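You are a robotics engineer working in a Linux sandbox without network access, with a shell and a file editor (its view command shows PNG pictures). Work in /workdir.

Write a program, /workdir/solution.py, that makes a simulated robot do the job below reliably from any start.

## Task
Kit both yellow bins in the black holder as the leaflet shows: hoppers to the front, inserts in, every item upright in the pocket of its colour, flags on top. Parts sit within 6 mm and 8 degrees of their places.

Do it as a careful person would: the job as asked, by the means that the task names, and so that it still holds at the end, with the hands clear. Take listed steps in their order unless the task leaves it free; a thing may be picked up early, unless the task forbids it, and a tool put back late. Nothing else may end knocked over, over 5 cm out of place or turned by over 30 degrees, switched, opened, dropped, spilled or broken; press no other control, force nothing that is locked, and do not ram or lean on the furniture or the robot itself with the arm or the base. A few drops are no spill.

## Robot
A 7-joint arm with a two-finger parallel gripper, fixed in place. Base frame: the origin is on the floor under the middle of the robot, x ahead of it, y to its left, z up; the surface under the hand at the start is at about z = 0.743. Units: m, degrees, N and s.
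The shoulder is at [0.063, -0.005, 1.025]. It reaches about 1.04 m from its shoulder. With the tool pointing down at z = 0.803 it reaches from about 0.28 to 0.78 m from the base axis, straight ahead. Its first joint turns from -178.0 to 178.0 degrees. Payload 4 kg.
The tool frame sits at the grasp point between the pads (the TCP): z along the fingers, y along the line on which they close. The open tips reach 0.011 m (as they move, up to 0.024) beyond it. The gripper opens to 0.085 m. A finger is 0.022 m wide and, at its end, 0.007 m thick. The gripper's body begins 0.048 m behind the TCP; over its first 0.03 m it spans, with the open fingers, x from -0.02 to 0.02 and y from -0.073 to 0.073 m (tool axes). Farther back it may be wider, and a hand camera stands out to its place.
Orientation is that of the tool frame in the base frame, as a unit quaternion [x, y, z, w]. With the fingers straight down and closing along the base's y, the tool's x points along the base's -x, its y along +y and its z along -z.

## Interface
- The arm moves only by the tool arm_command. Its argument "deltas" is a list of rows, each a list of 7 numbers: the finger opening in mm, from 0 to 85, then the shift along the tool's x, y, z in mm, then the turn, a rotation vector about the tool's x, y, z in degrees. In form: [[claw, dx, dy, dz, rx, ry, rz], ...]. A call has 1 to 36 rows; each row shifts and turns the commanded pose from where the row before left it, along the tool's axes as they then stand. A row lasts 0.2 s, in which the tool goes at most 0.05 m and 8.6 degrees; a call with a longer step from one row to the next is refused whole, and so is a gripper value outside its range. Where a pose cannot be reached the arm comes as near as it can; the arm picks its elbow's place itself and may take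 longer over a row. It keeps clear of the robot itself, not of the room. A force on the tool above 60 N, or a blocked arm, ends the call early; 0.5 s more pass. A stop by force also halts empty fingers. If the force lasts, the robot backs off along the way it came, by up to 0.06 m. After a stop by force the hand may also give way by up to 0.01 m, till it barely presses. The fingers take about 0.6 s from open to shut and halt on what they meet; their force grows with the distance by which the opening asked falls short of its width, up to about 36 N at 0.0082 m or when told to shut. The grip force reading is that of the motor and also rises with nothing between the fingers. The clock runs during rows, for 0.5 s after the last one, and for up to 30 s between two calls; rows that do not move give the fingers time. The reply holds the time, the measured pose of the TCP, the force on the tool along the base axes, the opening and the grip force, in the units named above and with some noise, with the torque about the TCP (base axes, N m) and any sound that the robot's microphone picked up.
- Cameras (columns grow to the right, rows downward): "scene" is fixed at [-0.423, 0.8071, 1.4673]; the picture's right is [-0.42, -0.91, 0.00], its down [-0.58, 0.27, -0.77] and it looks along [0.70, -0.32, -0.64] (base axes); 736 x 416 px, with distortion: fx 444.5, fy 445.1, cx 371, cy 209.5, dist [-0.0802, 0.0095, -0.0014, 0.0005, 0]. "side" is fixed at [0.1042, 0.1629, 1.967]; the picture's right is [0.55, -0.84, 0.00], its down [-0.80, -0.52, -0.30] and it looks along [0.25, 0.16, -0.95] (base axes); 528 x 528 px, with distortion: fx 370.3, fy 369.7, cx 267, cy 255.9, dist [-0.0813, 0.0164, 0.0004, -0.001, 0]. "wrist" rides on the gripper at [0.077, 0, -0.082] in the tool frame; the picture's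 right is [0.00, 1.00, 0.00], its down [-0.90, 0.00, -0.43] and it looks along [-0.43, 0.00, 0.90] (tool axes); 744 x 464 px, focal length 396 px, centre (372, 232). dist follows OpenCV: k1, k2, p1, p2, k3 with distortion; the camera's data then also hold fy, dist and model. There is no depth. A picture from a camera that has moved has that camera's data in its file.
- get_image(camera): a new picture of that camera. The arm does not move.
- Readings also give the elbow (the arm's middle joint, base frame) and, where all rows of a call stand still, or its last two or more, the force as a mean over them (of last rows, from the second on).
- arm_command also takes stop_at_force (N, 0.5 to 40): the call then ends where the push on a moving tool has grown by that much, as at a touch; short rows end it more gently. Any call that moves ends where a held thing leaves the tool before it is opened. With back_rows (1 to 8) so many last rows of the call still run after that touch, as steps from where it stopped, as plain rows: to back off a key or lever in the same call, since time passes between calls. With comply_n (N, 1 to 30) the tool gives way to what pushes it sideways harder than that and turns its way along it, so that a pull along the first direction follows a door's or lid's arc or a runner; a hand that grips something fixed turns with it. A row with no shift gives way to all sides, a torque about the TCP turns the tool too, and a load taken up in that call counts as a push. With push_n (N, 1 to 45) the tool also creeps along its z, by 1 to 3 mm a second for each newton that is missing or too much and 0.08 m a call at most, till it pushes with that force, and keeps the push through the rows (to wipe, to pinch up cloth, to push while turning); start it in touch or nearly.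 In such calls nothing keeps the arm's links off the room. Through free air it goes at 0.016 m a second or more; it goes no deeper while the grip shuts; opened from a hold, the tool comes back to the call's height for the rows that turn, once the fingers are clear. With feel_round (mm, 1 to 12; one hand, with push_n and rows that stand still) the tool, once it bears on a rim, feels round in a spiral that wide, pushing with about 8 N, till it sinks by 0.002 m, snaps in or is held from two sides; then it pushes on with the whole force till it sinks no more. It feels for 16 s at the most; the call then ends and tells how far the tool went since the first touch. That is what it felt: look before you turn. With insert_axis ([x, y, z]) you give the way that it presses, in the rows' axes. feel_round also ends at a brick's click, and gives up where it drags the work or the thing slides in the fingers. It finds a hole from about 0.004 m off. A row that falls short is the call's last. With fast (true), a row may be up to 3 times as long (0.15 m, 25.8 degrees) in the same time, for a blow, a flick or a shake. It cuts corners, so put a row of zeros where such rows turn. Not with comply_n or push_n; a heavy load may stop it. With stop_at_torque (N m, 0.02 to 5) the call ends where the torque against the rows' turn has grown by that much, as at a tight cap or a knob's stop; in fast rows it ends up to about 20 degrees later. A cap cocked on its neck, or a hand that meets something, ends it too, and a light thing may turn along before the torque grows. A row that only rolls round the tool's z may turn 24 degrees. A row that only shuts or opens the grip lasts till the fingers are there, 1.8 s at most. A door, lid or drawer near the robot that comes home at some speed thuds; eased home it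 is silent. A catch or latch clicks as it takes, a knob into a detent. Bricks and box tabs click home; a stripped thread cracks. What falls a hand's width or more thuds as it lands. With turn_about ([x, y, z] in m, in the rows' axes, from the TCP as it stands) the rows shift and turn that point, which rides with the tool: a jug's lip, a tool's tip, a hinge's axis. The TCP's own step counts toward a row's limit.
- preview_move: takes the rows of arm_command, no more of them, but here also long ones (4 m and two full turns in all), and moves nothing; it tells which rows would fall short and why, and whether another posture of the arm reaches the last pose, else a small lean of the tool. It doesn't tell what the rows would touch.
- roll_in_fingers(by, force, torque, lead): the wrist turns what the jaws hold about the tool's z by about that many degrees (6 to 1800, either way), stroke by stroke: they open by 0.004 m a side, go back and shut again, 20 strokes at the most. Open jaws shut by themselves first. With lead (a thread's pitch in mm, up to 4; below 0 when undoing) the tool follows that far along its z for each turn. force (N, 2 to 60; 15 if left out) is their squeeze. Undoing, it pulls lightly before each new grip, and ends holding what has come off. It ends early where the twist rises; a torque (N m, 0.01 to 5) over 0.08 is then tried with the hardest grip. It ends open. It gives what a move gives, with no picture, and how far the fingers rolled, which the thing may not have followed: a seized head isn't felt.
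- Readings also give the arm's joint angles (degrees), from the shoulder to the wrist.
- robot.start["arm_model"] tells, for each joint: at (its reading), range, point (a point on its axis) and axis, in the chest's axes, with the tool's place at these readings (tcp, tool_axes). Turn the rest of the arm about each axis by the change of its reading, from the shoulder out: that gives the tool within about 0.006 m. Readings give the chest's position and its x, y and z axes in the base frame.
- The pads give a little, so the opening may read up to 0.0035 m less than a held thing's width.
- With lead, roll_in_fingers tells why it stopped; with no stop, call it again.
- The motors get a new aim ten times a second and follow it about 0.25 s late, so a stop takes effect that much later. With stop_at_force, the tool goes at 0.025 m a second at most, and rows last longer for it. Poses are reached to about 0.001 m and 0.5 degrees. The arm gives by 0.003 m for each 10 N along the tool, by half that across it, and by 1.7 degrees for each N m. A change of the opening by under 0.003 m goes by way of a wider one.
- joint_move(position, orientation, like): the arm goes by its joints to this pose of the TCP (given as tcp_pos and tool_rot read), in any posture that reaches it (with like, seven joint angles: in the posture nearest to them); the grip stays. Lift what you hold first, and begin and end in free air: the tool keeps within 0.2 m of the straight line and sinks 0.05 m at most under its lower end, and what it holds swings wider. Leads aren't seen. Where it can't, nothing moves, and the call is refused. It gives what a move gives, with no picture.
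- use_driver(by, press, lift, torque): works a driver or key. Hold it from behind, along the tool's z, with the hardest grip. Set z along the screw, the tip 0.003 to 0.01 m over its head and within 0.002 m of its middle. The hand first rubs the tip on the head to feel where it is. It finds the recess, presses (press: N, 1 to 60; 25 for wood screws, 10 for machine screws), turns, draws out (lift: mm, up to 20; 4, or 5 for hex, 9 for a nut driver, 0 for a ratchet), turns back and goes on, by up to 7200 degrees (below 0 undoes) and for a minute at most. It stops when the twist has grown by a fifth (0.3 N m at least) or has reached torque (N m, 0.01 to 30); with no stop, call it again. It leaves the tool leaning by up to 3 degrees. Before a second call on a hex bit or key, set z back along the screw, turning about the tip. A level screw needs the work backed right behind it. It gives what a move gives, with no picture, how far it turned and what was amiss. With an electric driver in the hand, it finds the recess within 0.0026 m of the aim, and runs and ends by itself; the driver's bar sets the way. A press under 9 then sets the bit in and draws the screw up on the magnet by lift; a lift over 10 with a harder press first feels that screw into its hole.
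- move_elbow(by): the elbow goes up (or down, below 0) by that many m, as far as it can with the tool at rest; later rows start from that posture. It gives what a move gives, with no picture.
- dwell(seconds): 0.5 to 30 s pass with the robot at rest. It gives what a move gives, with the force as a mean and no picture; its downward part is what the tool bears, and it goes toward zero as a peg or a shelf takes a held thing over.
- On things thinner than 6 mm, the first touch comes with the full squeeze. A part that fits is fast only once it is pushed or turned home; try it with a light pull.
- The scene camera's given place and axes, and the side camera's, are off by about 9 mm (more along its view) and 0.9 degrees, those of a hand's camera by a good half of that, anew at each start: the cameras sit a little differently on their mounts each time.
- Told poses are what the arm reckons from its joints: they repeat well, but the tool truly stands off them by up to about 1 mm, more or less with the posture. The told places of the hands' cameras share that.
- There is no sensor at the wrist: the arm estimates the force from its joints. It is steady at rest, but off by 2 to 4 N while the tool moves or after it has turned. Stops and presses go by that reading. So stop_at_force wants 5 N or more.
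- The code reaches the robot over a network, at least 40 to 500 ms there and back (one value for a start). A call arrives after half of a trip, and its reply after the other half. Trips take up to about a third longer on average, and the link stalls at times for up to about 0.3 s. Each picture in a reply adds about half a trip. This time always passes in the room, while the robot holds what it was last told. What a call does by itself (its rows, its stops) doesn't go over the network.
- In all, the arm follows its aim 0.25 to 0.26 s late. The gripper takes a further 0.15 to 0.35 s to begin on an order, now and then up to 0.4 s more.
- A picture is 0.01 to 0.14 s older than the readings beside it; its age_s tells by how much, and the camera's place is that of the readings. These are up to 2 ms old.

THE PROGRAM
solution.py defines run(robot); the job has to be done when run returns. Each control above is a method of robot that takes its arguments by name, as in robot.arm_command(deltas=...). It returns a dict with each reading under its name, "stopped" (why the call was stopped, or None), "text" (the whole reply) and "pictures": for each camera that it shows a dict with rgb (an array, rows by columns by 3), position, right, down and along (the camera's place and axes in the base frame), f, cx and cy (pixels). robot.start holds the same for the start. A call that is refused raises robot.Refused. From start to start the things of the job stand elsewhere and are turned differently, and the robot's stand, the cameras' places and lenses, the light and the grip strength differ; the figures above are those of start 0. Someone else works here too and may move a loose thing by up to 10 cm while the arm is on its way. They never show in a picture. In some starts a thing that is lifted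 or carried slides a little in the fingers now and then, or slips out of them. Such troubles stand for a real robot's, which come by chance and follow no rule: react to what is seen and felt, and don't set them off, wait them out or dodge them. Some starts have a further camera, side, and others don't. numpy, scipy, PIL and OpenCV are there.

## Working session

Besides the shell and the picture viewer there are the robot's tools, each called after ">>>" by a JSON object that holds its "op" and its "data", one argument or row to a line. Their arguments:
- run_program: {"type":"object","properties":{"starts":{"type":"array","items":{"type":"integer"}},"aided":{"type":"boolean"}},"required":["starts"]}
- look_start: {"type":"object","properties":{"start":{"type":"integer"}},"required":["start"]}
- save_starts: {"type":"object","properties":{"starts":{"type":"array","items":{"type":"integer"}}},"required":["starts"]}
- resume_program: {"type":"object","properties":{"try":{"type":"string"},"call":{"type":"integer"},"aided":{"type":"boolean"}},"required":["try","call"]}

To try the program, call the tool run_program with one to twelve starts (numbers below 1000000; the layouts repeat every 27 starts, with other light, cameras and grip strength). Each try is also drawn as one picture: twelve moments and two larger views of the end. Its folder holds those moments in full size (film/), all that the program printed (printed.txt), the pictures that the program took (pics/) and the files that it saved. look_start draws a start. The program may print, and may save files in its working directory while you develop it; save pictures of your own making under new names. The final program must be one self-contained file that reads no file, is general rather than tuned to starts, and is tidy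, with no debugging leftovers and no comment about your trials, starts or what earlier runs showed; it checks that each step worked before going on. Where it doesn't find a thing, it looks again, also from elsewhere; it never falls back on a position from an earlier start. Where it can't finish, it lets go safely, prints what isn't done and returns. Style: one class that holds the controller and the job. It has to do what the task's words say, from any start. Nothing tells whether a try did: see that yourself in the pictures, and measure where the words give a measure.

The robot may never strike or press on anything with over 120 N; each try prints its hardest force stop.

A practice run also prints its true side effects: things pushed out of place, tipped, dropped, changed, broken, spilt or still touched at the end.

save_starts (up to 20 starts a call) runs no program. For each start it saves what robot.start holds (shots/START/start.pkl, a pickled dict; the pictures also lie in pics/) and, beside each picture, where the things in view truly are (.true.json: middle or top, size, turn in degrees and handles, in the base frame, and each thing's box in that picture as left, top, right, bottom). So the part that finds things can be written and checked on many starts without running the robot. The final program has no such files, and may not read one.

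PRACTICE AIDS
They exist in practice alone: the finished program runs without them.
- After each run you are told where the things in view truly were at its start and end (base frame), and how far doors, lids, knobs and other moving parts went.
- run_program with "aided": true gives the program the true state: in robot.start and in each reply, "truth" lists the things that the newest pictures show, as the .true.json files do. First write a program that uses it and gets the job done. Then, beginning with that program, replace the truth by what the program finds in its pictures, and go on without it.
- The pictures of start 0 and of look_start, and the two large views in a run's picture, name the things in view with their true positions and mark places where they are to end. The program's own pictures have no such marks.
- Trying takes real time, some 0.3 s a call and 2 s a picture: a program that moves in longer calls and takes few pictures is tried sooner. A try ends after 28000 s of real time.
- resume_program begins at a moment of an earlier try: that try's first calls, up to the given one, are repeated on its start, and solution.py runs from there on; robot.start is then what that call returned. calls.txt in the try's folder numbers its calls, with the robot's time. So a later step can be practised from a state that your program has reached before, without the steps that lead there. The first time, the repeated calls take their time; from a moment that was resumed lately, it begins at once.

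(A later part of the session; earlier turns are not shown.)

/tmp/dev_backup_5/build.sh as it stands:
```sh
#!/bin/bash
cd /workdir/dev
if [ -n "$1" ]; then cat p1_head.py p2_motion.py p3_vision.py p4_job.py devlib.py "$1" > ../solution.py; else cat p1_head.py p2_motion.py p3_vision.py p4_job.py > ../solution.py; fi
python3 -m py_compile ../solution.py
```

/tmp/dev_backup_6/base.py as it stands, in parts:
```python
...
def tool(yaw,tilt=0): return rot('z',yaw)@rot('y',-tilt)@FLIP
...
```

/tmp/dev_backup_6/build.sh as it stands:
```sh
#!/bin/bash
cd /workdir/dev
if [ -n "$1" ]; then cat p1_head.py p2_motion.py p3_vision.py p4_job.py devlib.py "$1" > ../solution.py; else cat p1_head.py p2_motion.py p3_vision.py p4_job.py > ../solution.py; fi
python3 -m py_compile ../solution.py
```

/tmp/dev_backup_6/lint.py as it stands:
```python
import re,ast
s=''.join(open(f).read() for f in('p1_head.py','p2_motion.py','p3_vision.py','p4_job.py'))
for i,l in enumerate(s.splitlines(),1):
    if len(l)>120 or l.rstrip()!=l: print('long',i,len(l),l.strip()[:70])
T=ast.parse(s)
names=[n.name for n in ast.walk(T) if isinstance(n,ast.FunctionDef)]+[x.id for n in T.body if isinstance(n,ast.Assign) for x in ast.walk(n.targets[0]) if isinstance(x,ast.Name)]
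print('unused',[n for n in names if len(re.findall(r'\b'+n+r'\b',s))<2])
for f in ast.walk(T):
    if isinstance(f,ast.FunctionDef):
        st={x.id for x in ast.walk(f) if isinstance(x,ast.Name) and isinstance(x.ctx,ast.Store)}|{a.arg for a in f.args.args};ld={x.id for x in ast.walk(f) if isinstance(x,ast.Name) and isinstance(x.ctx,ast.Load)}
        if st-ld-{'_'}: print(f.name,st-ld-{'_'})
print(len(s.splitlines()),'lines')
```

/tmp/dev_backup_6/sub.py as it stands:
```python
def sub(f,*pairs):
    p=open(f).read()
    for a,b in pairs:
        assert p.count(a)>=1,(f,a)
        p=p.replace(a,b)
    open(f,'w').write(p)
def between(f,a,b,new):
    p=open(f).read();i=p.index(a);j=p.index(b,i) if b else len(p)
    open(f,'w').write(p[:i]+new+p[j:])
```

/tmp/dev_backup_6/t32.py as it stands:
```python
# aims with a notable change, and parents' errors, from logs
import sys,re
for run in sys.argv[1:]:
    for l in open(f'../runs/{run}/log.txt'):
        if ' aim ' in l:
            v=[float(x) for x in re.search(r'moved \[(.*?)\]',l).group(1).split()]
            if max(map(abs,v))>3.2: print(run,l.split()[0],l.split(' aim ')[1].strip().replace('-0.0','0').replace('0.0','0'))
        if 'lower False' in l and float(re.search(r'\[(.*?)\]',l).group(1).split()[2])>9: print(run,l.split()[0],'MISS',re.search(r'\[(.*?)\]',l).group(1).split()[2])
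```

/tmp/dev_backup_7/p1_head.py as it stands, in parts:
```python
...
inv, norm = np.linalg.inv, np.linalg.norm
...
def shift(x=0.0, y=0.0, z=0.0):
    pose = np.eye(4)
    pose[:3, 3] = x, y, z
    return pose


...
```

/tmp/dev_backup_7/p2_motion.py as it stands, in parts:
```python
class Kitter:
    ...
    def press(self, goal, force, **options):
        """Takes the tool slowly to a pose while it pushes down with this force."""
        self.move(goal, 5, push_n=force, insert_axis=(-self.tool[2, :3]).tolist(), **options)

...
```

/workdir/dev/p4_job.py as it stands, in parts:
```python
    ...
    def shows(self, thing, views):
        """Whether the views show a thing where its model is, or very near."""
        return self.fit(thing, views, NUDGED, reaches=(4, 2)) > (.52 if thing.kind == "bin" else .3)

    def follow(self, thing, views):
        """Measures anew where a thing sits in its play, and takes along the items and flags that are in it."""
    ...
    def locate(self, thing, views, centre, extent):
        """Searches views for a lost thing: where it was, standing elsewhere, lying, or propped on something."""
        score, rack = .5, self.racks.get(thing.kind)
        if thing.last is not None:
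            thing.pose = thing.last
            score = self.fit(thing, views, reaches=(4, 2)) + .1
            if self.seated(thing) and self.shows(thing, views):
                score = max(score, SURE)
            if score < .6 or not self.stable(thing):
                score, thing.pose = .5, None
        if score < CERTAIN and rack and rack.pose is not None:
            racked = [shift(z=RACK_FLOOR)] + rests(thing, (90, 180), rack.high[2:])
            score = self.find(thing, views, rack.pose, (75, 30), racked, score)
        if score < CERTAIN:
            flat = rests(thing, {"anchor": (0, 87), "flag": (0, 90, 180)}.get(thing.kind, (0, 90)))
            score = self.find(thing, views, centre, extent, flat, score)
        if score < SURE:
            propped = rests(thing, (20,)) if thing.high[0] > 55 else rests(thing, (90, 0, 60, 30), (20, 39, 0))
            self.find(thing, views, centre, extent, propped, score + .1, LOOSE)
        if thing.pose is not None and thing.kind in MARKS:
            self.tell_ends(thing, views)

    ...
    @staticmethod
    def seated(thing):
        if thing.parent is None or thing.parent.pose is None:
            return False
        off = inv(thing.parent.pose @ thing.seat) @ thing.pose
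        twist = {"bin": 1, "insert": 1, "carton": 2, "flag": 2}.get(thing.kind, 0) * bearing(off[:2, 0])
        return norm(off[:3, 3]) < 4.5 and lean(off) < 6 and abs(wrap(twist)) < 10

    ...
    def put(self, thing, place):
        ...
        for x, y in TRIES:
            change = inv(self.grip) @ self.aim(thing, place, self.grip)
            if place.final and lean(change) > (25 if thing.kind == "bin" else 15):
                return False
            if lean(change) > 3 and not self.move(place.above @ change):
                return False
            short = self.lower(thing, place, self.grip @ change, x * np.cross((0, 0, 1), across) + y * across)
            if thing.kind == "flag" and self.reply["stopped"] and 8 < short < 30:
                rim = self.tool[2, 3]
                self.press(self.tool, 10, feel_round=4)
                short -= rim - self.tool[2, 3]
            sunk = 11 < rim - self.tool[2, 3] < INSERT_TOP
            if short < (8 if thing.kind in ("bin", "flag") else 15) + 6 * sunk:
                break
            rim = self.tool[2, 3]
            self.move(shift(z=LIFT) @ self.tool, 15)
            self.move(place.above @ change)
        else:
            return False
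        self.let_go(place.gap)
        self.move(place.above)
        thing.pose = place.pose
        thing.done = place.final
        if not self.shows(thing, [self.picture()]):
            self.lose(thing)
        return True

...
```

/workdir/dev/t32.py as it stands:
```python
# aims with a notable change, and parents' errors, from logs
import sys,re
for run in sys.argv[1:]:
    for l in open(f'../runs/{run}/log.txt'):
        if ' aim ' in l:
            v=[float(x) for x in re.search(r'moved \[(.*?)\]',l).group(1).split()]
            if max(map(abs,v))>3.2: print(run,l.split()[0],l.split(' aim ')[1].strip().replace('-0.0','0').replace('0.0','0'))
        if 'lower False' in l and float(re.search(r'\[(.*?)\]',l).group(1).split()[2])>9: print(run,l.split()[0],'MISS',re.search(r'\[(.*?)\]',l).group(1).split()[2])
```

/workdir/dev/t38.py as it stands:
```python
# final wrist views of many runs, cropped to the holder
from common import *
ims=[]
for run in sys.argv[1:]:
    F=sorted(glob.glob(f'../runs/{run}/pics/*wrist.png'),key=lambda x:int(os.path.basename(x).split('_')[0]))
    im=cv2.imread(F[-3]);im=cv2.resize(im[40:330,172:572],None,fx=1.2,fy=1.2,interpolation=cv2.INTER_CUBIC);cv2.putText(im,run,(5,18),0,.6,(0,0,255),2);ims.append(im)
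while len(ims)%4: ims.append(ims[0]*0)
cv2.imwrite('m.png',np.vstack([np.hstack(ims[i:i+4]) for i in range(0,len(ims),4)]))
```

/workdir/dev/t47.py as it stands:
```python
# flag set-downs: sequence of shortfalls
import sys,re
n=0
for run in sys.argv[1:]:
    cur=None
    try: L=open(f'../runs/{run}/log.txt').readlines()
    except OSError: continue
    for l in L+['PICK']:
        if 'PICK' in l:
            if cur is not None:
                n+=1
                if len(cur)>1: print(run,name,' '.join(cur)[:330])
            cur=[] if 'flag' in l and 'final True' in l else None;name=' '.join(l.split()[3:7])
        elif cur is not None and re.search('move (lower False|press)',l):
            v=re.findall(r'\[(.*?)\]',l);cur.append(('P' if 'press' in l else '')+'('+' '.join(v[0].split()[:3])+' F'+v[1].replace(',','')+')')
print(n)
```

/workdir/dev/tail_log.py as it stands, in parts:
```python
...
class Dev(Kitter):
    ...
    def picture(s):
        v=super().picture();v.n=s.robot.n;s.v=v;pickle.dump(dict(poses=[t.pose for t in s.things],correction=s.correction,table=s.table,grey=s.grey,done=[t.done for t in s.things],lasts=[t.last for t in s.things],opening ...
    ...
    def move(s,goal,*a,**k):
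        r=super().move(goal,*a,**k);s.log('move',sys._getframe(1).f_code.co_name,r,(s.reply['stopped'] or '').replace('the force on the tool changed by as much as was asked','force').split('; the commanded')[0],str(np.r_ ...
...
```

```bash
cd /workdir/dev && cat > e62.py <<'E'
from sub import sub
sub('p4_job.py',
('''                rim = self.tool[2, 3]
                self.press(self.tool, 10, feel_round=4)
''','''                rim = self.tool[2, 3]
                self.move(shift(z=-short - 2) @ self.tool, 5, stop_at_force=14)
                if rim - self.tool[2, 3] < 5:
                    self.press(self.tool, 10, feel_round=4)
'''),
('''        thing.pose = place.pose
        thing.done = place.final
        if not self.shows(thing, [self.picture()]):
''','''        thing.pose, thing.done, views = place.pose, place.final, [self.picture()]
        if place.final and thing.parent.kind == "insert":
            self.follow(thing.parent, views)
        if not self.shows(thing, views):
'''),
('''            thing.pose = thing.last
            score = self.fit''','''            thing.pose = thing.last
            if self.seated(thing, 12):
                thing.pose = thing.parent.pose @ thing.seat
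            score = self.fit'''),
('def seated(thing):','def seated(thing, slack=4.5):'),('norm(off[:3, 3]) < 4.5 and','norm(off[:3, 3]) < slack and'))
E
python3 e62.py; cat mkresume.py; python3 lint.py
```

```text
# mkresume.py RUN CALL idx,idx -> tail_res.py : restores the state at the last picture <= CALL and delivers these parts
import sys,pickle
from common import states
run,c=sys.argv[1],int(sys.argv[2]);s=[s for s in states(run) if s['call']<=c][-1];s.pop('truth')
t=open(sys.argv[4] if len(sys.argv)>4 else 'tail_log.py').read()
t=t.replace("    try: k.work()",f'''    D=pickle.loads({pickle.dumps(s)!r})
    for t,p,d,l in zip(k.things,D['poses'],D['done'],D['lasts']): t.pose=p;t.done=d;t.last=l
    k.correction=D['correction'];k.table=D['table'];k.grey=D['grey'];k.gap=k.opening
    try: [k.deliver(k.parts[i]) for i in [{sys.argv[3]}]]''')
open('tail_res.py','w').write(t)
unused ['run', '__init__']
1327 lines
```

```bash
cd /workdir/dev && python3 mkresume.py 033_start94 424 17 && ./build.sh tail_res.py && grep -E "PICK green carton" ../runs/033_start98/log.txt | cut -c1-60; grep -E "PICK orange can" ../runs/033_start99/log.txt | cut -c1-60
```

```text
#201 t498.8 PICK green carton tilt -10 at [-1. -0.] w 28 dep
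#274 t672.1 PICK green carton tilt 0 at [0. 0.] w 28 depth 0
#284 t607.1 PICK orange can tilt 0 at [0. 0.] w 39 depth 0 c
```

>>> {"op": "resume_program", "data": {
  "try": "033_start94",
  "call": 424
}}

```text
start 94: the program ran to its end; ended at 918 s after 20 calls; force stops 0; side effects: none; picture: runs/034_start94/film.png
truly, at the start (base frame, m): pocket insert middle [0.301, 0.46, 0.802], turned 41.0 degrees; kit bin middle [0.118, 0.639, 0.803], turned 118.0 degrees; chain spray can middle [0.494, 0.458, 0.804], turned 154.0 degrees; grease cartridge middle [0.601, 0.029, 0.806], turned -56.0 degrees; threadlocker bottle middle [0.684, -0.118, 0.801], turned -45.0 degrees; oil bottle middle [0.179, 0.325, 0.801], turned -21.0 degrees; sensor carton middle [0.704, -0.061, 0.799], turned 142.0 degrees; fuse carton middle [0.229, 0.388, 0.799], turned 102.0 degrees; kit flag middle [0.439, 0.544, 0.767], turned -39.0 degrees; pocket insert middle [0.75, 0.033, 0.802], turned 46.0 degrees; kit bin middle [0.921, -0.138, 0.803], turned 144.0 degrees; safety pin carton middle [0.724, 0.196, 0.799], turned 126.0 degrees; shim carton middle [0.054, 0.411, 0.799], turned -25.0 degrees; floor anchor middle [0.575, -0.059, 0.811], turned -57.0 degrees; floor anchor middle [0.609, -0.109, 0.811], turned -54.0 degrees; resin cartridge middle [0.222, 0.263, 0.806], turned 52.0 degrees
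truly, at the end (base frame, m): pocket insert middle [0.428, 0.264, 0.812], turned -45.0 degrees; kit bin middle [0.418, 0.255, 0.809], turned 135.0 degrees; chain spray can middle [0.455, 0.331, 0.818], turned 69.0 degrees; grease cartridge middle [0.495, 0.291, 0.82], turned -76.0 degrees; threadlocker bottle middle [0.402, 0.29, 0.815], turned -55.0 degrees; oil bottle middle [0.455, 0.238, 0.815], turned -141.0 degrees; sensor carton middle [0.362, 0.237, 0.813], turned 135.0 degrees; fuse carton middle [0.402, 0.198, 0.813], turned -45.0 degrees; kit flag middle [0.428, 0.264, 0.88], turned 135.0 degrees; pocket insert middle [0.549, 0.144, 0.812], turned -45.0 degrees; kit bin middle [0.54, 0.135, 0.809], turned 135.0 degrees; safety pin carton middle [0.577, 0.21, 0.813], turned 135.0 degrees; shim carton middle [0.616, 0.172, 0.813], turned 135.0 degrees; floor anchor middle [0.523, 0.17, 0.819], turned -91.0 degrees; floor anchor middle [0.576, 0.118, 0.819], turned -92.0 degrees; resin cartridge middle [0.483, 0.117, 0.82], turned -53.0 degrees
```

```bash
cd /workdir/dev && tail -14 ../runs/034_start94/log.txt | cut -c1-150; python3 mkresume.py 033_start98 201 8 && ./build.sh tail_res.py
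```

```text
#9 t896.9 move pick True  [-0.1 0.0 0.3 0.0 -0.0 0.0] F [0.3, -1.1, -0.6] 6.1
#10 t898.6 move pick True  [-0.3 -0.2 0.1 -0.1 0.0 -0.2] F [1.5, -0.3, -0.4] 6.1
#12 t906.5 aim green flag 0.84 moved [0.3 0.0 -0.1 0.0 -0.0 0.0] err 
#13 t908.9 move lower True  [-0.1 0.7 -0.1 -0.1 0.3 0.2] F [-0.7, 0.0, 1.0] 6.1
#14 t908.9 aim green flag 0.86 moved [0.4 -0.0 0.0 -0.0 0.0 -0.0] err 
#15 t911.3 move lower True  [0.0 -0.2 -0.1 -0.2 -0.5 0.2] F [0.8, -0.4, -0.1] 6.1
#16 t913.7 move lower True  [-0.4 0.1 2.4 0.3 -0.1 0.2] F [-0.7, -0.6, 5.7] 6.1
#17 t915.7 fingers 13.0 13.0 0.0 
#18 t917.2 move let_go True  [0.2 -0.7 -1.8 -0.1 0.3 -0.3] F [0.1, -1.0, -2.3] 13.0
#19 t918.2 move put True  [0.1 0.3 -0.5 -0.0 0.3 -0.1] F [-0.4, 0.3, -3.0] 13.0
#20 t918.2 fit follow blue insert 0.91 moved [0.2 -0.2 -0.0 -0.0 -0.0 -0.0] err 
#20 t918.2 fit follow blue insert 0.91 moved [0.2 -0.2 -0.0 -0.0 -0.0 -0.0] err 
#20 t918.2 fit shows green flag 0.9 moved [0.4 0.1 -0.0 -0.0 0.0 -0.0] err 
#20 t918.2 END real 29
```

>>> {"op": "resume_program", "data": {
  "try": "033_start98",
  "call": 201
}}

```text
start 98: the program ran to its end; ended at 547 s after 20 calls; force stops 0; side effects: none; picture: runs/035_start98/film.png
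truly, at the start (base frame, m): pocket insert middle [0.216, 0.627, 0.802], turned 46.0 degrees; kit bin middle [0.049, 0.786, 0.803], turned 151.0 degrees; chain spray can middle [0.2, 0.469, 0.804], turned 133.0 degrees; grease cartridge middle [0.677, 0.392, 0.806], turned 90.0 degrees; threadlocker bottle middle [0.588, -0.013, 0.801], turned -33.0 degrees; oil bottle middle [0.138, 0.44, 0.801], turned -38.0 degrees; sensor carton middle [0.548, 0.139, 0.799], turned -22.0 degrees; fuse carton middle [0.563, 0.532, 0.799], turned -55.0 degrees; kit flag middle [0.364, 0.657, 0.767], turned -40.0 degrees; pocket insert middle [0.686, 0.179, 0.802], turned 44.0 degrees; kit bin middle [0.871, 0.035, 0.803], turned 154.0 degrees; safety pin carton middle [0.644, 0.021, 0.799], turned -110.0 degrees; shim carton middle [0.02, 0.545, 0.799], turned -137.0 degrees; floor anchor middle [0.503, 0.098, 0.811], turned -54.0 degrees; floor anchor middle [0.54, 0.05, 0.811], turned -51.0 degrees; resin cartridge middle [0.165, 0.535, 0.806], turned 74.0 degrees
truly, at the end (base frame, m): pocket insert middle [0.357, 0.407, 0.812], turned -46.0 degrees; kit bin middle [0.348, 0.398, 0.809], turned 135.0 degrees; chain spray can middle [0.385, 0.473, 0.818], turned -160.0 degrees; grease cartridge middle [0.425, 0.434, 0.82], turned -165.0 degrees; threadlocker bottle middle [0.332, 0.434, 0.815], turned 107.0 degrees; oil bottle middle [0.384, 0.381, 0.815], turned 13.0 degrees; sensor carton middle [0.292, 0.381, 0.813], turned 134.0 degrees; fuse carton middle [0.563, 0.532, 0.799], turned -55.0 degrees; kit flag middle [0.364, 0.657, 0.767], turned -40.0 degrees; pocket insert middle [0.478, 0.283, 0.812], turned -45.0 degrees; kit bin middle [0.469, 0.275, 0.809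], turned 135.0 degrees; safety pin carton middle [0.644, 0.021, 0.799], turned -110.0 degrees; shim carton middle [0.02, 0.545, 0.799], turned -137.0 degrees; floor anchor middle [0.503, 0.098, 0.811], turned -54.0 degrees; floor anchor middle [0.54, 0.05, 0.811], turned -51.0 degrees; resin cartridge middle [0.165, 0.535, 0.806], turned 74.0 degrees
```

```bash
cd /workdir/dev && grep -E ' aim |lower' ../runs/035_start98/log.txt | cut -c1-130; ./build.sh tail_log.py
```

```text
#12 t527.8 aim green carton 0.95 moved [0.7 0.0 -8.4 0.0 -0.0 -0.0] err 
#13 t534.5 move lower True  [0.7 -0.1 -0.7 0.0 0.2 0.0] F [-0.5, 0.4, 0.0] 28.0
#14 t534.5 aim green carton 0.92 moved [0.6 -0.1 -8.6 -0.0 -0.0 -0.1] err 
#15 t537.5 move lower True  [-0.2 -0.2 0.2 0.0 0.2 0.0] F [0.0, -0.2, -0.9] 28.0
#16 t540.6 move lower False stopped in row 11: force [-0.1 0.4 10.4 -0.1 -0.3 -0.1] F [-0.9, 0.2, 0.6] 28.0
```

>>> {"op": "run_program", "data": {
  "starts": [100,101,102,103,104,105,106,107]
}}

```text
start 100: the program ran to its end; ended at 902 s after 391 calls; force stops 0; side effects: none; picture: runs/036_start100/film.png
truly, at the start (base frame, m): pocket insert middle [0.167, 0.609, 0.802], turned 45.0 degrees; kit bin middle [-0.009, 0.796, 0.803], turned 118.0 degrees; chain spray can middle [0.247, 0.818, 0.804], turned 142.0 degrees; grease cartridge middle [0.493, 0.156, 0.806], turned 43.0 degrees; threadlocker bottle middle [0.486, 0.021, 0.801], turned -67.0 degrees; oil bottle middle [0.024, 0.494, 0.801], turned -15.0 degrees; sensor carton middle [0.585, 0.02, 0.799], turned 65.0 degrees; fuse carton middle [0.125, 0.485, 0.799], turned 166.0 degrees; kit flag middle [0.304, 0.655, 0.767], turned -44.0 degrees; pocket insert middle [0.607, 0.177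, 0.802], turned 43.0 degrees; kit bin middle [0.761, -0.032, 0.803], turned 150.0 degrees; safety pin carton middle [0.545, 0.067, 0.799], turned -67.0 degrees; shim carton middle [0.075, 0.408, 0.799], turned 128.0 degrees; floor anchor middle [0.395, 0.1, 0.811], turned -50.0 degrees; floor anchor middle [0.435, 0.055, 0.811], turned -47.0 degrees; resin cartridge middle [0.161, 0.427, 0.806], turned -138.0 degrees
truly, at the end (base frame, m): pocket insert middle [0.285, 0.407, 0.812], turned -45.0 degrees; kit bin middle [0.276, 0.399, 0.809], turned 135.0 degrees; chain spray can middle [0.312, 0.474, 0.818], turned -159.0 degrees; grease cartridge middle [0.352, 0.434, 0.82], turned 162.0 degrees; threadlocker bottle middle [0.259, 0.433, 0.815], turned 59.0 degrees; oil bottle middle [0.311, 0.381, 0.815], turned 34.0 degrees; sensor carton middle [0.218, 0.381, 0.813], turned 135.0 degrees; fuse carton middle [0.258, 0.342, 0.813], turned 135.0 degrees; kit flag middle [0.285, 0.408, 0.88], turned -45.0 degrees; pocket insert middle [0.406, 0.285, 0.812], turned -45.0 degrees; kit bin middle [0.397, 0.276, 0.809], turned 135.0 degrees; safety pin carton middle [0.433, 0.353, 0.813], turned -45.0 degrees; shim carton middle [0.473, 0.313, 0.813], turned -45.0 degrees; floor anchor middle [0.38, 0.312, 0.819], turned -112.0 degrees; floor anchor middle [0.432, 0.26, 0.819], turned -98.0 degrees; resin cartridge middle [0.339, 0.26, 0.82], turned 48.0 degrees
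Both kits are complete.

start 101: the program ran to its end; ended at 911 s after 412 calls; force stops 0; side effects: none; picture: runs/036_start101/film.png
truly, at the start (base frame, m): pocket insert middle [0.273, 0.502, 0.802], turned 45.0 degrees; kit bin middle [0.121, 0.669, 0.803], turned 133.0 degrees; chain spray can middle [0.281, 0.339, 0.804], turned 16.0 degrees; grease cartridge middle [0.561, 0.058, 0.806], turned -49.0 degrees; threadlocker bottle middle [0.63, -0.133, 0.801], turned -58.0 degrees; oil bottle middle [0.165, 0.321, 0.801], turned -42.0 degrees; sensor carton middle [0.706, 0.273, 0.799], turned 67.0 degrees; fuse carton middle [0.36, 0.675, 0.799], turned -165.0 degrees; kit flag middle [0.392, 0.54, 0.767], turned -42.0 degrees; pocket insert middle [0.732, 0.055, 0.802], turned 42.0 degrees; kit bin middle [0.876, -0.121, 0.803], turned -39.0 degrees; safety pin carton middle [0.649, -0.059, 0.799], turned 110.0 degrees; shim carton middle [0.2, 0.429, 0.799], turned 113.0 degrees; floor anchor middle [0.523, -0.006, 0.811], turned -40.0 degrees; floor anchor middle [0.569, -0.043, 0.811], turned -37.0 degrees; resin cartridge middle [0.275, 0.185, 0.806], turned 153.0 degrees
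truly, at the end (base frame, m): pocket insert middle [0.389, 0.3, 0.812], turned -44.0 degrees; kit bin middle [0.381, 0.292, 0.809], turned 135.0 degrees; chain spray can middle [0.416, 0.366, 0.818], turned 19.0 degrees; grease cartridge middle [0.456, 0.328, 0.82], turned -62.0 degrees; threadlocker bottle middle [0.363, 0.326, 0.815], turned 91.0 degrees; oil bottle middle [0.416, 0.274, 0.815], turned -150.0 degrees; sensor carton middle [0.324, 0.273, 0.813], turned 136.0 degrees; fuse carton middle [0.364, 0.234, 0.813], turned 136.0 degrees; kit flag middle [0.389, 0.3, 0.88], turned 135.0 degrees; pocket insert middle [0.512, 0.18, 0.812], turned -45.0 degrees; kit bin middle [0.503, 0.171, 0.809], turned 135.0 degrees; safety pin carton middle [0.54, 0.246, 0.813], turned 135.0 degrees; shim carton middle [0.579, 0.207, 0.813], turned -45.0 degrees; floor anchor middle [0.538, 0.153, 0.819], turned -79.0 degrees; floor anchor middle [0.486, 0.206, 0.819], turned -79.0 degrees; resin cartridge middle [0.445, 0.154, 0.82], turned 50.0 degrees
Both kits are complete.

start 102: the program ran to its end; ended at 1008 s after 406 calls; force stops 0; side effects: none; picture: runs/036_start102/film.png
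truly, at the start (base frame, m): pocket insert middle [0.344, 0.503, 0.802], turned 45.0 degrees; kit bin middle [0.117, 0.631, 0.803], turned -30.0 degrees; chain spray can middle [0.333, 0.353, 0.804], turned 176.0 degrees; grease cartridge middle [0.596, 0.398, 0.806], turned 34.0 degrees; threadlocker bottle middle [0.708, -0.098, 0.801], turned -64.0 degrees; oil bottle middle [0.22, 0.362, 0.801], turned -48.0 degrees; sensor carton middle [0.778, 0.211, 0.799], turned -169.0 degrees; fuse carton middle [0.277, 0.401, 0.799], turned -56.0 degrees; kit flag middle [0.54, 0.484, 0.767], turned -41.0 degrees; pocket insert middle [0.793, 0.033, 0.802], turned 50.0 degrees; kit bin middle [0.951, -0.129, 0.803], turned -30.0 degrees; safety pin carton middle [0.748, -0.133, 0.799], turned -156.0 degrees; shim carton middle [0.186, 0.41, 0.799], turned 17.0 degrees; floor anchor middle [0.623, -0.001, 0.811], turned -60.0 degrees; floor anchor middle [0.654, -0.053, 0.811], turned -57.0 degrees; resin cartridge middle [0.28, 0.292, 0.806], turned -97.0 degrees
truly, at the end (base frame, m): pocket insert middle [0.463, 0.3, 0.812], turned -45.0 degrees; kit bin middle [0.454, 0.291, 0.809], turned 135.0 degrees; chain spray can middle [0.491, 0.368, 0.818], turned 41.0 degrees; grease cartridge middle [0.531, 0.328, 0.82], turned -56.0 degrees; threadlocker bottle middle [0.438, 0.327, 0.815], turned -79.0 degrees; oil bottle middle [0.49, 0.275, 0.815], turned -162.0 degrees; sensor carton middle [0.398, 0.273, 0.813], turned 135.0 degrees; fuse carton middle [0.437, 0.235, 0.813], turned 135.0 degrees; kit flag middle [0.464, 0.301, 0.88], turned -45.0 degrees; pocket insert middle [0.585, 0.178, 0.812], turned -45.0 degrees; kit bin middle [0.576, 0.17, 0.809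], turned 135.0 degrees; safety pin carton middle [0.614, 0.245, 0.813], turned 135.0 degrees; shim carton middle [0.653, 0.205, 0.813], turned -45.0 degrees; floor anchor middle [0.612, 0.152, 0.819], turned -96.0 degrees; floor anchor middle [0.559, 0.205, 0.819], turned -99.0 degrees; resin cartridge middle [0.519, 0.152, 0.82], turned -146.0 degrees
yellow bin: not where it was
Both kits are complete.

start 103: the program ran to its end; ended at 882 s after 409 calls; force stops 0; side effects: none; picture: runs/036_start103/film.png
truly, at the start (base frame, m): pocket insert middle [0.238, 0.538, 0.802], turned 45.0 degrees; kit bin middle [0.053, 0.701, 0.803], turned 126.0 degrees; chain spray can middle [0.475, 0.572, 0.804], turned 103.0 degrees; grease cartridge middle [0.348, 0.116, 0.806], turned 115.0 degrees; threadlocker bottle middle [0.564, -0.084, 0.801], turned -34.0 degrees; oil bottle middle [0.114, 0.426, 0.801], turned -73.0 degrees; sensor carton middle [0.692, 0.293, 0.799], turned 9.0 degrees; fuse carton middle [0.141, 0.476, 0.799], turned -15.0 degrees; kit flag middle [0.375, 0.613, 0.767], turned -45.0 degrees; pocket insert middle [0.665, 0.098, 0.802], turned 42.0 degrees; kit bin middle [0.823, -0.107, 0.803], turned 115.0 degrees; safety pin carton middle [0.64, -0.019, 0.799], turned -27.0 degrees; shim carton middle [0.211, 0.389, 0.799], turned -148.0 degrees; floor anchor middle [0.486, 0.027, 0.811], turned -33.0 degrees; floor anchor middle [0.537, -0.005, 0.811], turned -30.0 degrees; resin cartridge middle [0.161, 0.334, 0.806], turned -73.0 degrees
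truly, at the end (base frame, m): pocket insert middle [0.354, 0.335, 0.812], turned -45.0 degrees; kit bin middle [0.346, 0.327, 0.809], turned 135.0 degrees; chain spray can middle [0.381, 0.401, 0.818], turned -178.0 degrees; grease cartridge middle [0.42, 0.362, 0.82], turned 51.0 degrees; threadlocker bottle middle [0.328, 0.361, 0.815], turned 109.0 degrees; oil bottle middle [0.38, 0.309, 0.815], turned 162.0 degrees; sensor carton middle [0.288, 0.308, 0.813], turned 135.0 degrees; fuse carton middle [0.327, 0.268, 0.813], turned 135.0 degrees; kit flag middle [0.354, 0.334, 0.88], turned -45.0 degrees; pocket insert middle [0.477, 0.213, 0.812], turned -45.0 degrees; kit bin middle [0.468, 0.205, 0.809], turned 135.0 degrees; safety pin carton middle [0.504, 0.28, 0.813], turned -45.0 degrees; shim carton middle [0.544, 0.239, 0.813], turned 135.0 degrees; floor anchor middle [0.504, 0.187, 0.819], turned -77.0 degrees; floor anchor middle [0.451, 0.239, 0.819], turned -64.0 degrees; resin cartridge middle [0.41, 0.186, 0.82], turned 146.0 degrees
Both kits are complete.

start 104: the program ran to its end; ended at 867 s after 409 calls; force stops 0; side effects: none; picture: runs/036_start104/film.png
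truly, at the start (base frame, m): pocket insert middle [0.586, 0.253, 0.802], turned 6.0 degrees; kit bin middle [0.587, 0.525, 0.803], turned -102.0 degrees; chain spray can middle [0.446, 0.301, 0.804], turned -4.0 degrees; grease cartridge middle [0.729, -0.092, 0.806], turned 170.0 degrees; threadlocker bottle middle [0.412, -0.447, 0.801], turned -84.0 degrees; oil bottle middle [0.422, 0.242, 0.801], turned -109.0 degrees; sensor carton middle [0.465, -0.435, 0.799], turned -89.0 degrees; fuse carton middle [0.704, 0.034, 0.799], turned -100.0 degrees; kit flag middle [0.705, 0.222, 0.767], turned -96.0 degrees; pocket insert middle [0.598, -0.358, 0.802], turned -7.0 degrees; kit bin middle [0.583, -0.603, 0.803], turned 67.0 degrees; safety pin carton middle [0.769, -0.213, 0.799], turned 122.0 degrees; shim carton middle [0.396, 0.38, 0.799], turned -35.0 degrees; floor anchor middle [0.473, -0.302, 0.811], turned -90.0 degrees; floor anchor middle [0.473, -0.362, 0.811], turned -87.0 degrees; resin cartridge middle [0.46, 0.173, 0.806], turned 28.0 degrees
truly, at the end (base frame, m): pocket insert middle [0.537, 0.039, 0.812], turned -90.0 degrees; kit bin middle [0.526, 0.037, 0.809], turned 90.0 degrees; chain spray can middle [0.603, 0.067, 0.818], turned 52.0 degrees; grease cartridge middle [0.603, 0.01, 0.82], turned -104.0 degrees; threadlocker bottle middle [0.537, 0.077, 0.815], turned 37.0 degrees; oil bottle middle [0.537, 0.003, 0.815], turned -45.0 degrees; sensor carton middle [0.47, 0.068, 0.813], turned 89.0 degrees; fuse carton middle [0.47, 0.012, 0.813], turned -91.0 degrees; kit flag middle [0.537, 0.039, 0.88], turned -91.0 degrees; pocket insert middle [0.538, -0.133, 0.812], turned -90.0 degrees; kit bin middle [0.526, -0.135, 0.809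], turned 90.0 degrees; safety pin carton middle [0.604, -0.105, 0.813], turned 90.0 degrees; shim carton middle [0.604, -0.161, 0.813], turned -90.0 degrees; floor anchor middle [0.537, -0.096, 0.819], turned -140.0 degrees; floor anchor middle [0.538, -0.17, 0.819], turned -138.0 degrees; resin cartridge middle [0.472, -0.104, 0.82], turned -111.0 degrees
Both kits are complete.

start 105: the program ran to its end; ended at 804 s after 387 calls; force stops 0; side effects: none; picture: runs/036_start105/film.png
truly, at the start (base frame, m): pocket insert middle [0.219, 0.621, 0.802], turned 49.0 degrees; kit bin middle [0.047, 0.765, 0.803], turned 141.0 degrees; chain spray can middle [0.492, 0.52, 0.804], turned -46.0 degrees; grease cartridge middle [0.556, 0.138, 0.806], turned -75.0 degrees; threadlocker bottle middle [0.687, 0.022, 0.801], turned -64.0 degrees; oil bottle middle [0.102, 0.446, 0.801], turned -52.0 degrees; sensor carton middle [0.62, 0.077, 0.799], turned -37.0 degrees; fuse carton middle [0.137, 0.525, 0.799], turned -68.0 degrees; kit flag middle [0.45, 0.657, 0.767], turned -80.0 degrees; pocket insert middle [0.682, 0.171, 0.802], turned 44.0 degrees; kit bin middle [0.789, -0.052, 0.803], turned 135.0 degrees; safety pin carton middle [0.62, -0.034, 0.799], turned 60.0 degrees; shim carton middle [0.068, 0.496, 0.799], turned -107.0 degrees; floor anchor middle [0.502, 0.094, 0.811], turned -60.0 degrees; floor anchor middle [0.533, 0.043, 0.811], turned -57.0 degrees; resin cartridge middle [0.18, 0.443, 0.806], turned -173.0 degrees
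truly, at the end (base frame, m): pocket insert middle [0.355, 0.407, 0.812], turned -45.0 degrees; kit bin middle [0.346, 0.398, 0.809], turned 135.0 degrees; chain spray can middle [0.382, 0.475, 0.818], turned 36.0 degrees; grease cartridge middle [0.421, 0.434, 0.82], turned 43.0 degrees; threadlocker bottle middle [0.329, 0.435, 0.815], turned 72.0 degrees; oil bottle middle [0.381, 0.381, 0.815], turned -17.0 degrees; sensor carton middle [0.288, 0.381, 0.813], turned 135.0 degrees; fuse carton middle [0.328, 0.342, 0.813], turned -46.0 degrees; kit flag middle [0.355, 0.408, 0.88], turned -45.0 degrees; pocket insert middle [0.476, 0.284, 0.812], turned -46.0 degrees; kit bin middle [0.467, 0.275, 0.809], turned 134.0 degrees; safety pin carton middle [0.503, 0.352, 0.813], turned -45.0 degrees; shim carton middle [0.543, 0.312, 0.813], turned 135.0 degrees; floor anchor middle [0.45, 0.311, 0.819], turned -122.0 degrees; floor anchor middle [0.501, 0.258, 0.819], turned -110.0 degrees; resin cartridge middle [0.409, 0.259, 0.82], turned 63.0 degrees
Both kits are complete.

start 106: the program ran to its end; ended at 1081 s after 469 calls; force stops 0; side effects: none; picture: runs/036_start106/film.png
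truly, at the start (base frame, m): pocket insert middle [0.273, 0.502, 0.802], turned 45.0 degrees; kit bin middle [0.072, 0.661, 0.803], turned -22.0 degrees; chain spray can middle [0.449, 0.487, 0.804], turned 170.0 degrees; grease cartridge middle [0.6, 0.33, 0.806], turned 110.0 degrees; threadlocker bottle middle [0.606, -0.109, 0.801], turned -15.0 degrees; oil bottle middle [0.198, 0.293, 0.801], turned -43.0 degrees; sensor carton middle [0.593, -0.006, 0.799], turned 166.0 degrees; fuse carton middle [0.168, 0.43, 0.799], turned -82.0 degrees; kit flag middle [0.414, 0.594, 0.767], turned -27.0 degrees; pocket insert middle [0.717, 0.076, 0.802], turned 40.0 degrees; kit bin middle [0.884, -0.07, 0.803], turned 140.0 degrees; safety pin carton middle [0.659, -0.144, 0.799], turned 131.0 degrees; shim carton middle [0.113, 0.394, 0.799], turned 142.0 degrees; floor anchor middle [0.508, -0.021, 0.811], turned -39.0 degrees; floor anchor middle [0.555, -0.058, 0.811], turned -36.0 degrees; resin cartridge middle [0.238, 0.34, 0.806], turned -71.0 degrees
truly, at the end (base frame, m): pocket insert middle [0.391, 0.299, 0.812], turned -45.0 degrees; kit bin middle [0.382, 0.291, 0.809], turned 135.0 degrees; chain spray can middle [0.418, 0.365, 0.818], turned -110.0 degrees; grease cartridge middle [0.458, 0.327, 0.82], turned 37.0 degrees; threadlocker bottle middle [0.366, 0.325, 0.815], turned 132.0 degrees; oil bottle middle [0.417, 0.274, 0.815], turned -163.0 degrees; sensor carton middle [0.325, 0.271, 0.813], turned -45.0 degrees; fuse carton middle [0.365, 0.233, 0.813], turned 135.0 degrees; kit flag middle [0.391, 0.299, 0.88], turned -45.0 degrees; pocket insert middle [0.513, 0.177, 0.812], turned -46.0 degrees; kit bin middle [0.504, 0.17, 0.809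], turned 135.0 degrees; safety pin carton middle [0.541, 0.243, 0.813], turned 135.0 degrees; shim carton middle [0.581, 0.204, 0.813], turned -45.0 degrees; floor anchor middle [0.487, 0.204, 0.819], turned -74.0 degrees; floor anchor middle [0.539, 0.151, 0.819], turned -74.0 degrees; resin cartridge middle [0.446, 0.151, 0.82], turned 153.0 degrees
yellow bin: not where it was
blue insert: slipped out of the fingers
pink carton: slipped out of the fingers
Both kits are complete.

start 107: the program ran to its end; ended at 1050 s after 498 calls; force stops 0; side effects: none; picture: runs/036_start107/film.png
truly, at the start (base frame, m): pocket insert middle [0.202, 0.644, 0.802], turned 45.0 degrees; kit bin middle [0.076, 0.847, 0.803], turned 143.0 degrees; chain spray can middle [0.139, 0.456, 0.804], turned -109.0 degrees; grease cartridge middle [0.567, 0.398, 0.806], turned -28.0 degrees; threadlocker bottle middle [0.561, 0.002, 0.801], turned -50.0 degrees; oil bottle middle [0.129, 0.542, 0.801], turned -39.0 degrees; sensor carton middle [0.61, 0.114, 0.799], turned -68.0 degrees; fuse carton middle [0.165, 0.366, 0.799], turned -125.0 degrees; kit flag middle [0.306, 0.696, 0.767], turned -45.0 degrees; pocket insert middle [0.651, 0.222, 0.802], turned 45.0 degrees; kit bin middle [0.822, 0.037, 0.803], turned 111.0 degrees; safety pin carton middle [0.517, 0.16, 0.799], turned 171.0 degrees; shim carton middle [0.008, 0.574, 0.799], turned 35.0 degrees; floor anchor middle [0.438, 0.129, 0.811], turned -41.0 degrees; floor anchor middle [0.484, 0.091, 0.811], turned -38.0 degrees; resin cartridge middle [0.221, 0.489, 0.806], turned 148.0 degrees
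truly, at the end (base frame, m): pocket insert middle [0.316, 0.442, 0.812], turned -45.0 degrees; kit bin middle [0.309, 0.433, 0.809], turned 135.0 degrees; chain spray can middle [0.343, 0.509, 0.818], turned -61.0 degrees; grease cartridge middle [0.382, 0.468, 0.82], turned 63.0 degrees; threadlocker bottle middle [0.289, 0.469, 0.815], turned 85.0 degrees; oil bottle middle [0.343, 0.417, 0.815], turned 7.0 degrees; sensor carton middle [0.249, 0.416, 0.813], turned 135.0 degrees; fuse carton middle [0.289, 0.377, 0.813], turned -45.0 degrees; kit flag middle [0.315, 0.442, 0.88], turned -45.0 degrees; pocket insert middle [0.44, 0.321, 0.812], turned -45.0 degrees; kit bin middle [0.432, 0.312, 0.809], turned 135.0 degrees; safety pin carton middle [0.466, 0.389, 0.813], turned 135.0 degrees; shim carton middle [0.506, 0.35, 0.813], turned -45.0 degrees; floor anchor middle [0.413, 0.348, 0.819], turned -107.0 degrees; floor anchor middle [0.466, 0.296, 0.819], turned -88.0 degrees; resin cartridge middle [0.372, 0.295, 0.82], turned -33.0 degrees
blue insert: slipped out of the fingers
purple bottle: slipped out of the fingers
orange can: slipped out of the fingers
Both kits are complete.
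```

```bash
cd /workdir/dev && python3 t38.py $(ls ../runs | grep ^036) && python3 t32.py $(ls ../runs | grep ^036) | cut -c4-110 | head -60; python3 t47.py $(ls ../runs | grep ^036)
```

```text
_start100 #156 red cartridge 0.93 moved [0.4 0.4 -4.2 0.2 0 0] err
_start100 #377 MISS 16.9
_start101 #377 MISS 17.5
_start102 #69 yellow bin 0.58 moved [-31.0 1.4 26.0 0.5 18.6 -0.1] err
_start102 #72 yellow bin 0.7 moved [-30.9 1.5 26.3 0.2 18.7 0.1] err
_start102 #348 pink carton 0.95 moved [-0.6 0 -6.6 0 0 0] err
_start102 #350 pink carton 0.94 moved [-1.0 0.1 -6.8 0 0 -0.1] err
_start102 #372 MISS 17.2
_start105 #330 pink carton 0.95 moved [-0.1 0.1 -3.6 0.1 0 0] err
_start105 #332 pink carton 0.91 moved [-0.7 -0.1 -4.1 0 0 0] err
_start106 #270 steel anchor 0.87 moved [4.2 1.2 -1.5 0.5 -0.9 0] err
_start106 #272 steel anchor 0.95 moved [5.1 1.1 -2.0 0.5 -0.9 0] err
_start107 #417 MISS 29.8
036_start101 red flag tilt 0 (0.8 -0.1 17.5 F-0.9 -0.8 -0.7) P(-1.4 -1.8 -14.5 F1.0 2.4 9.8)
16
```

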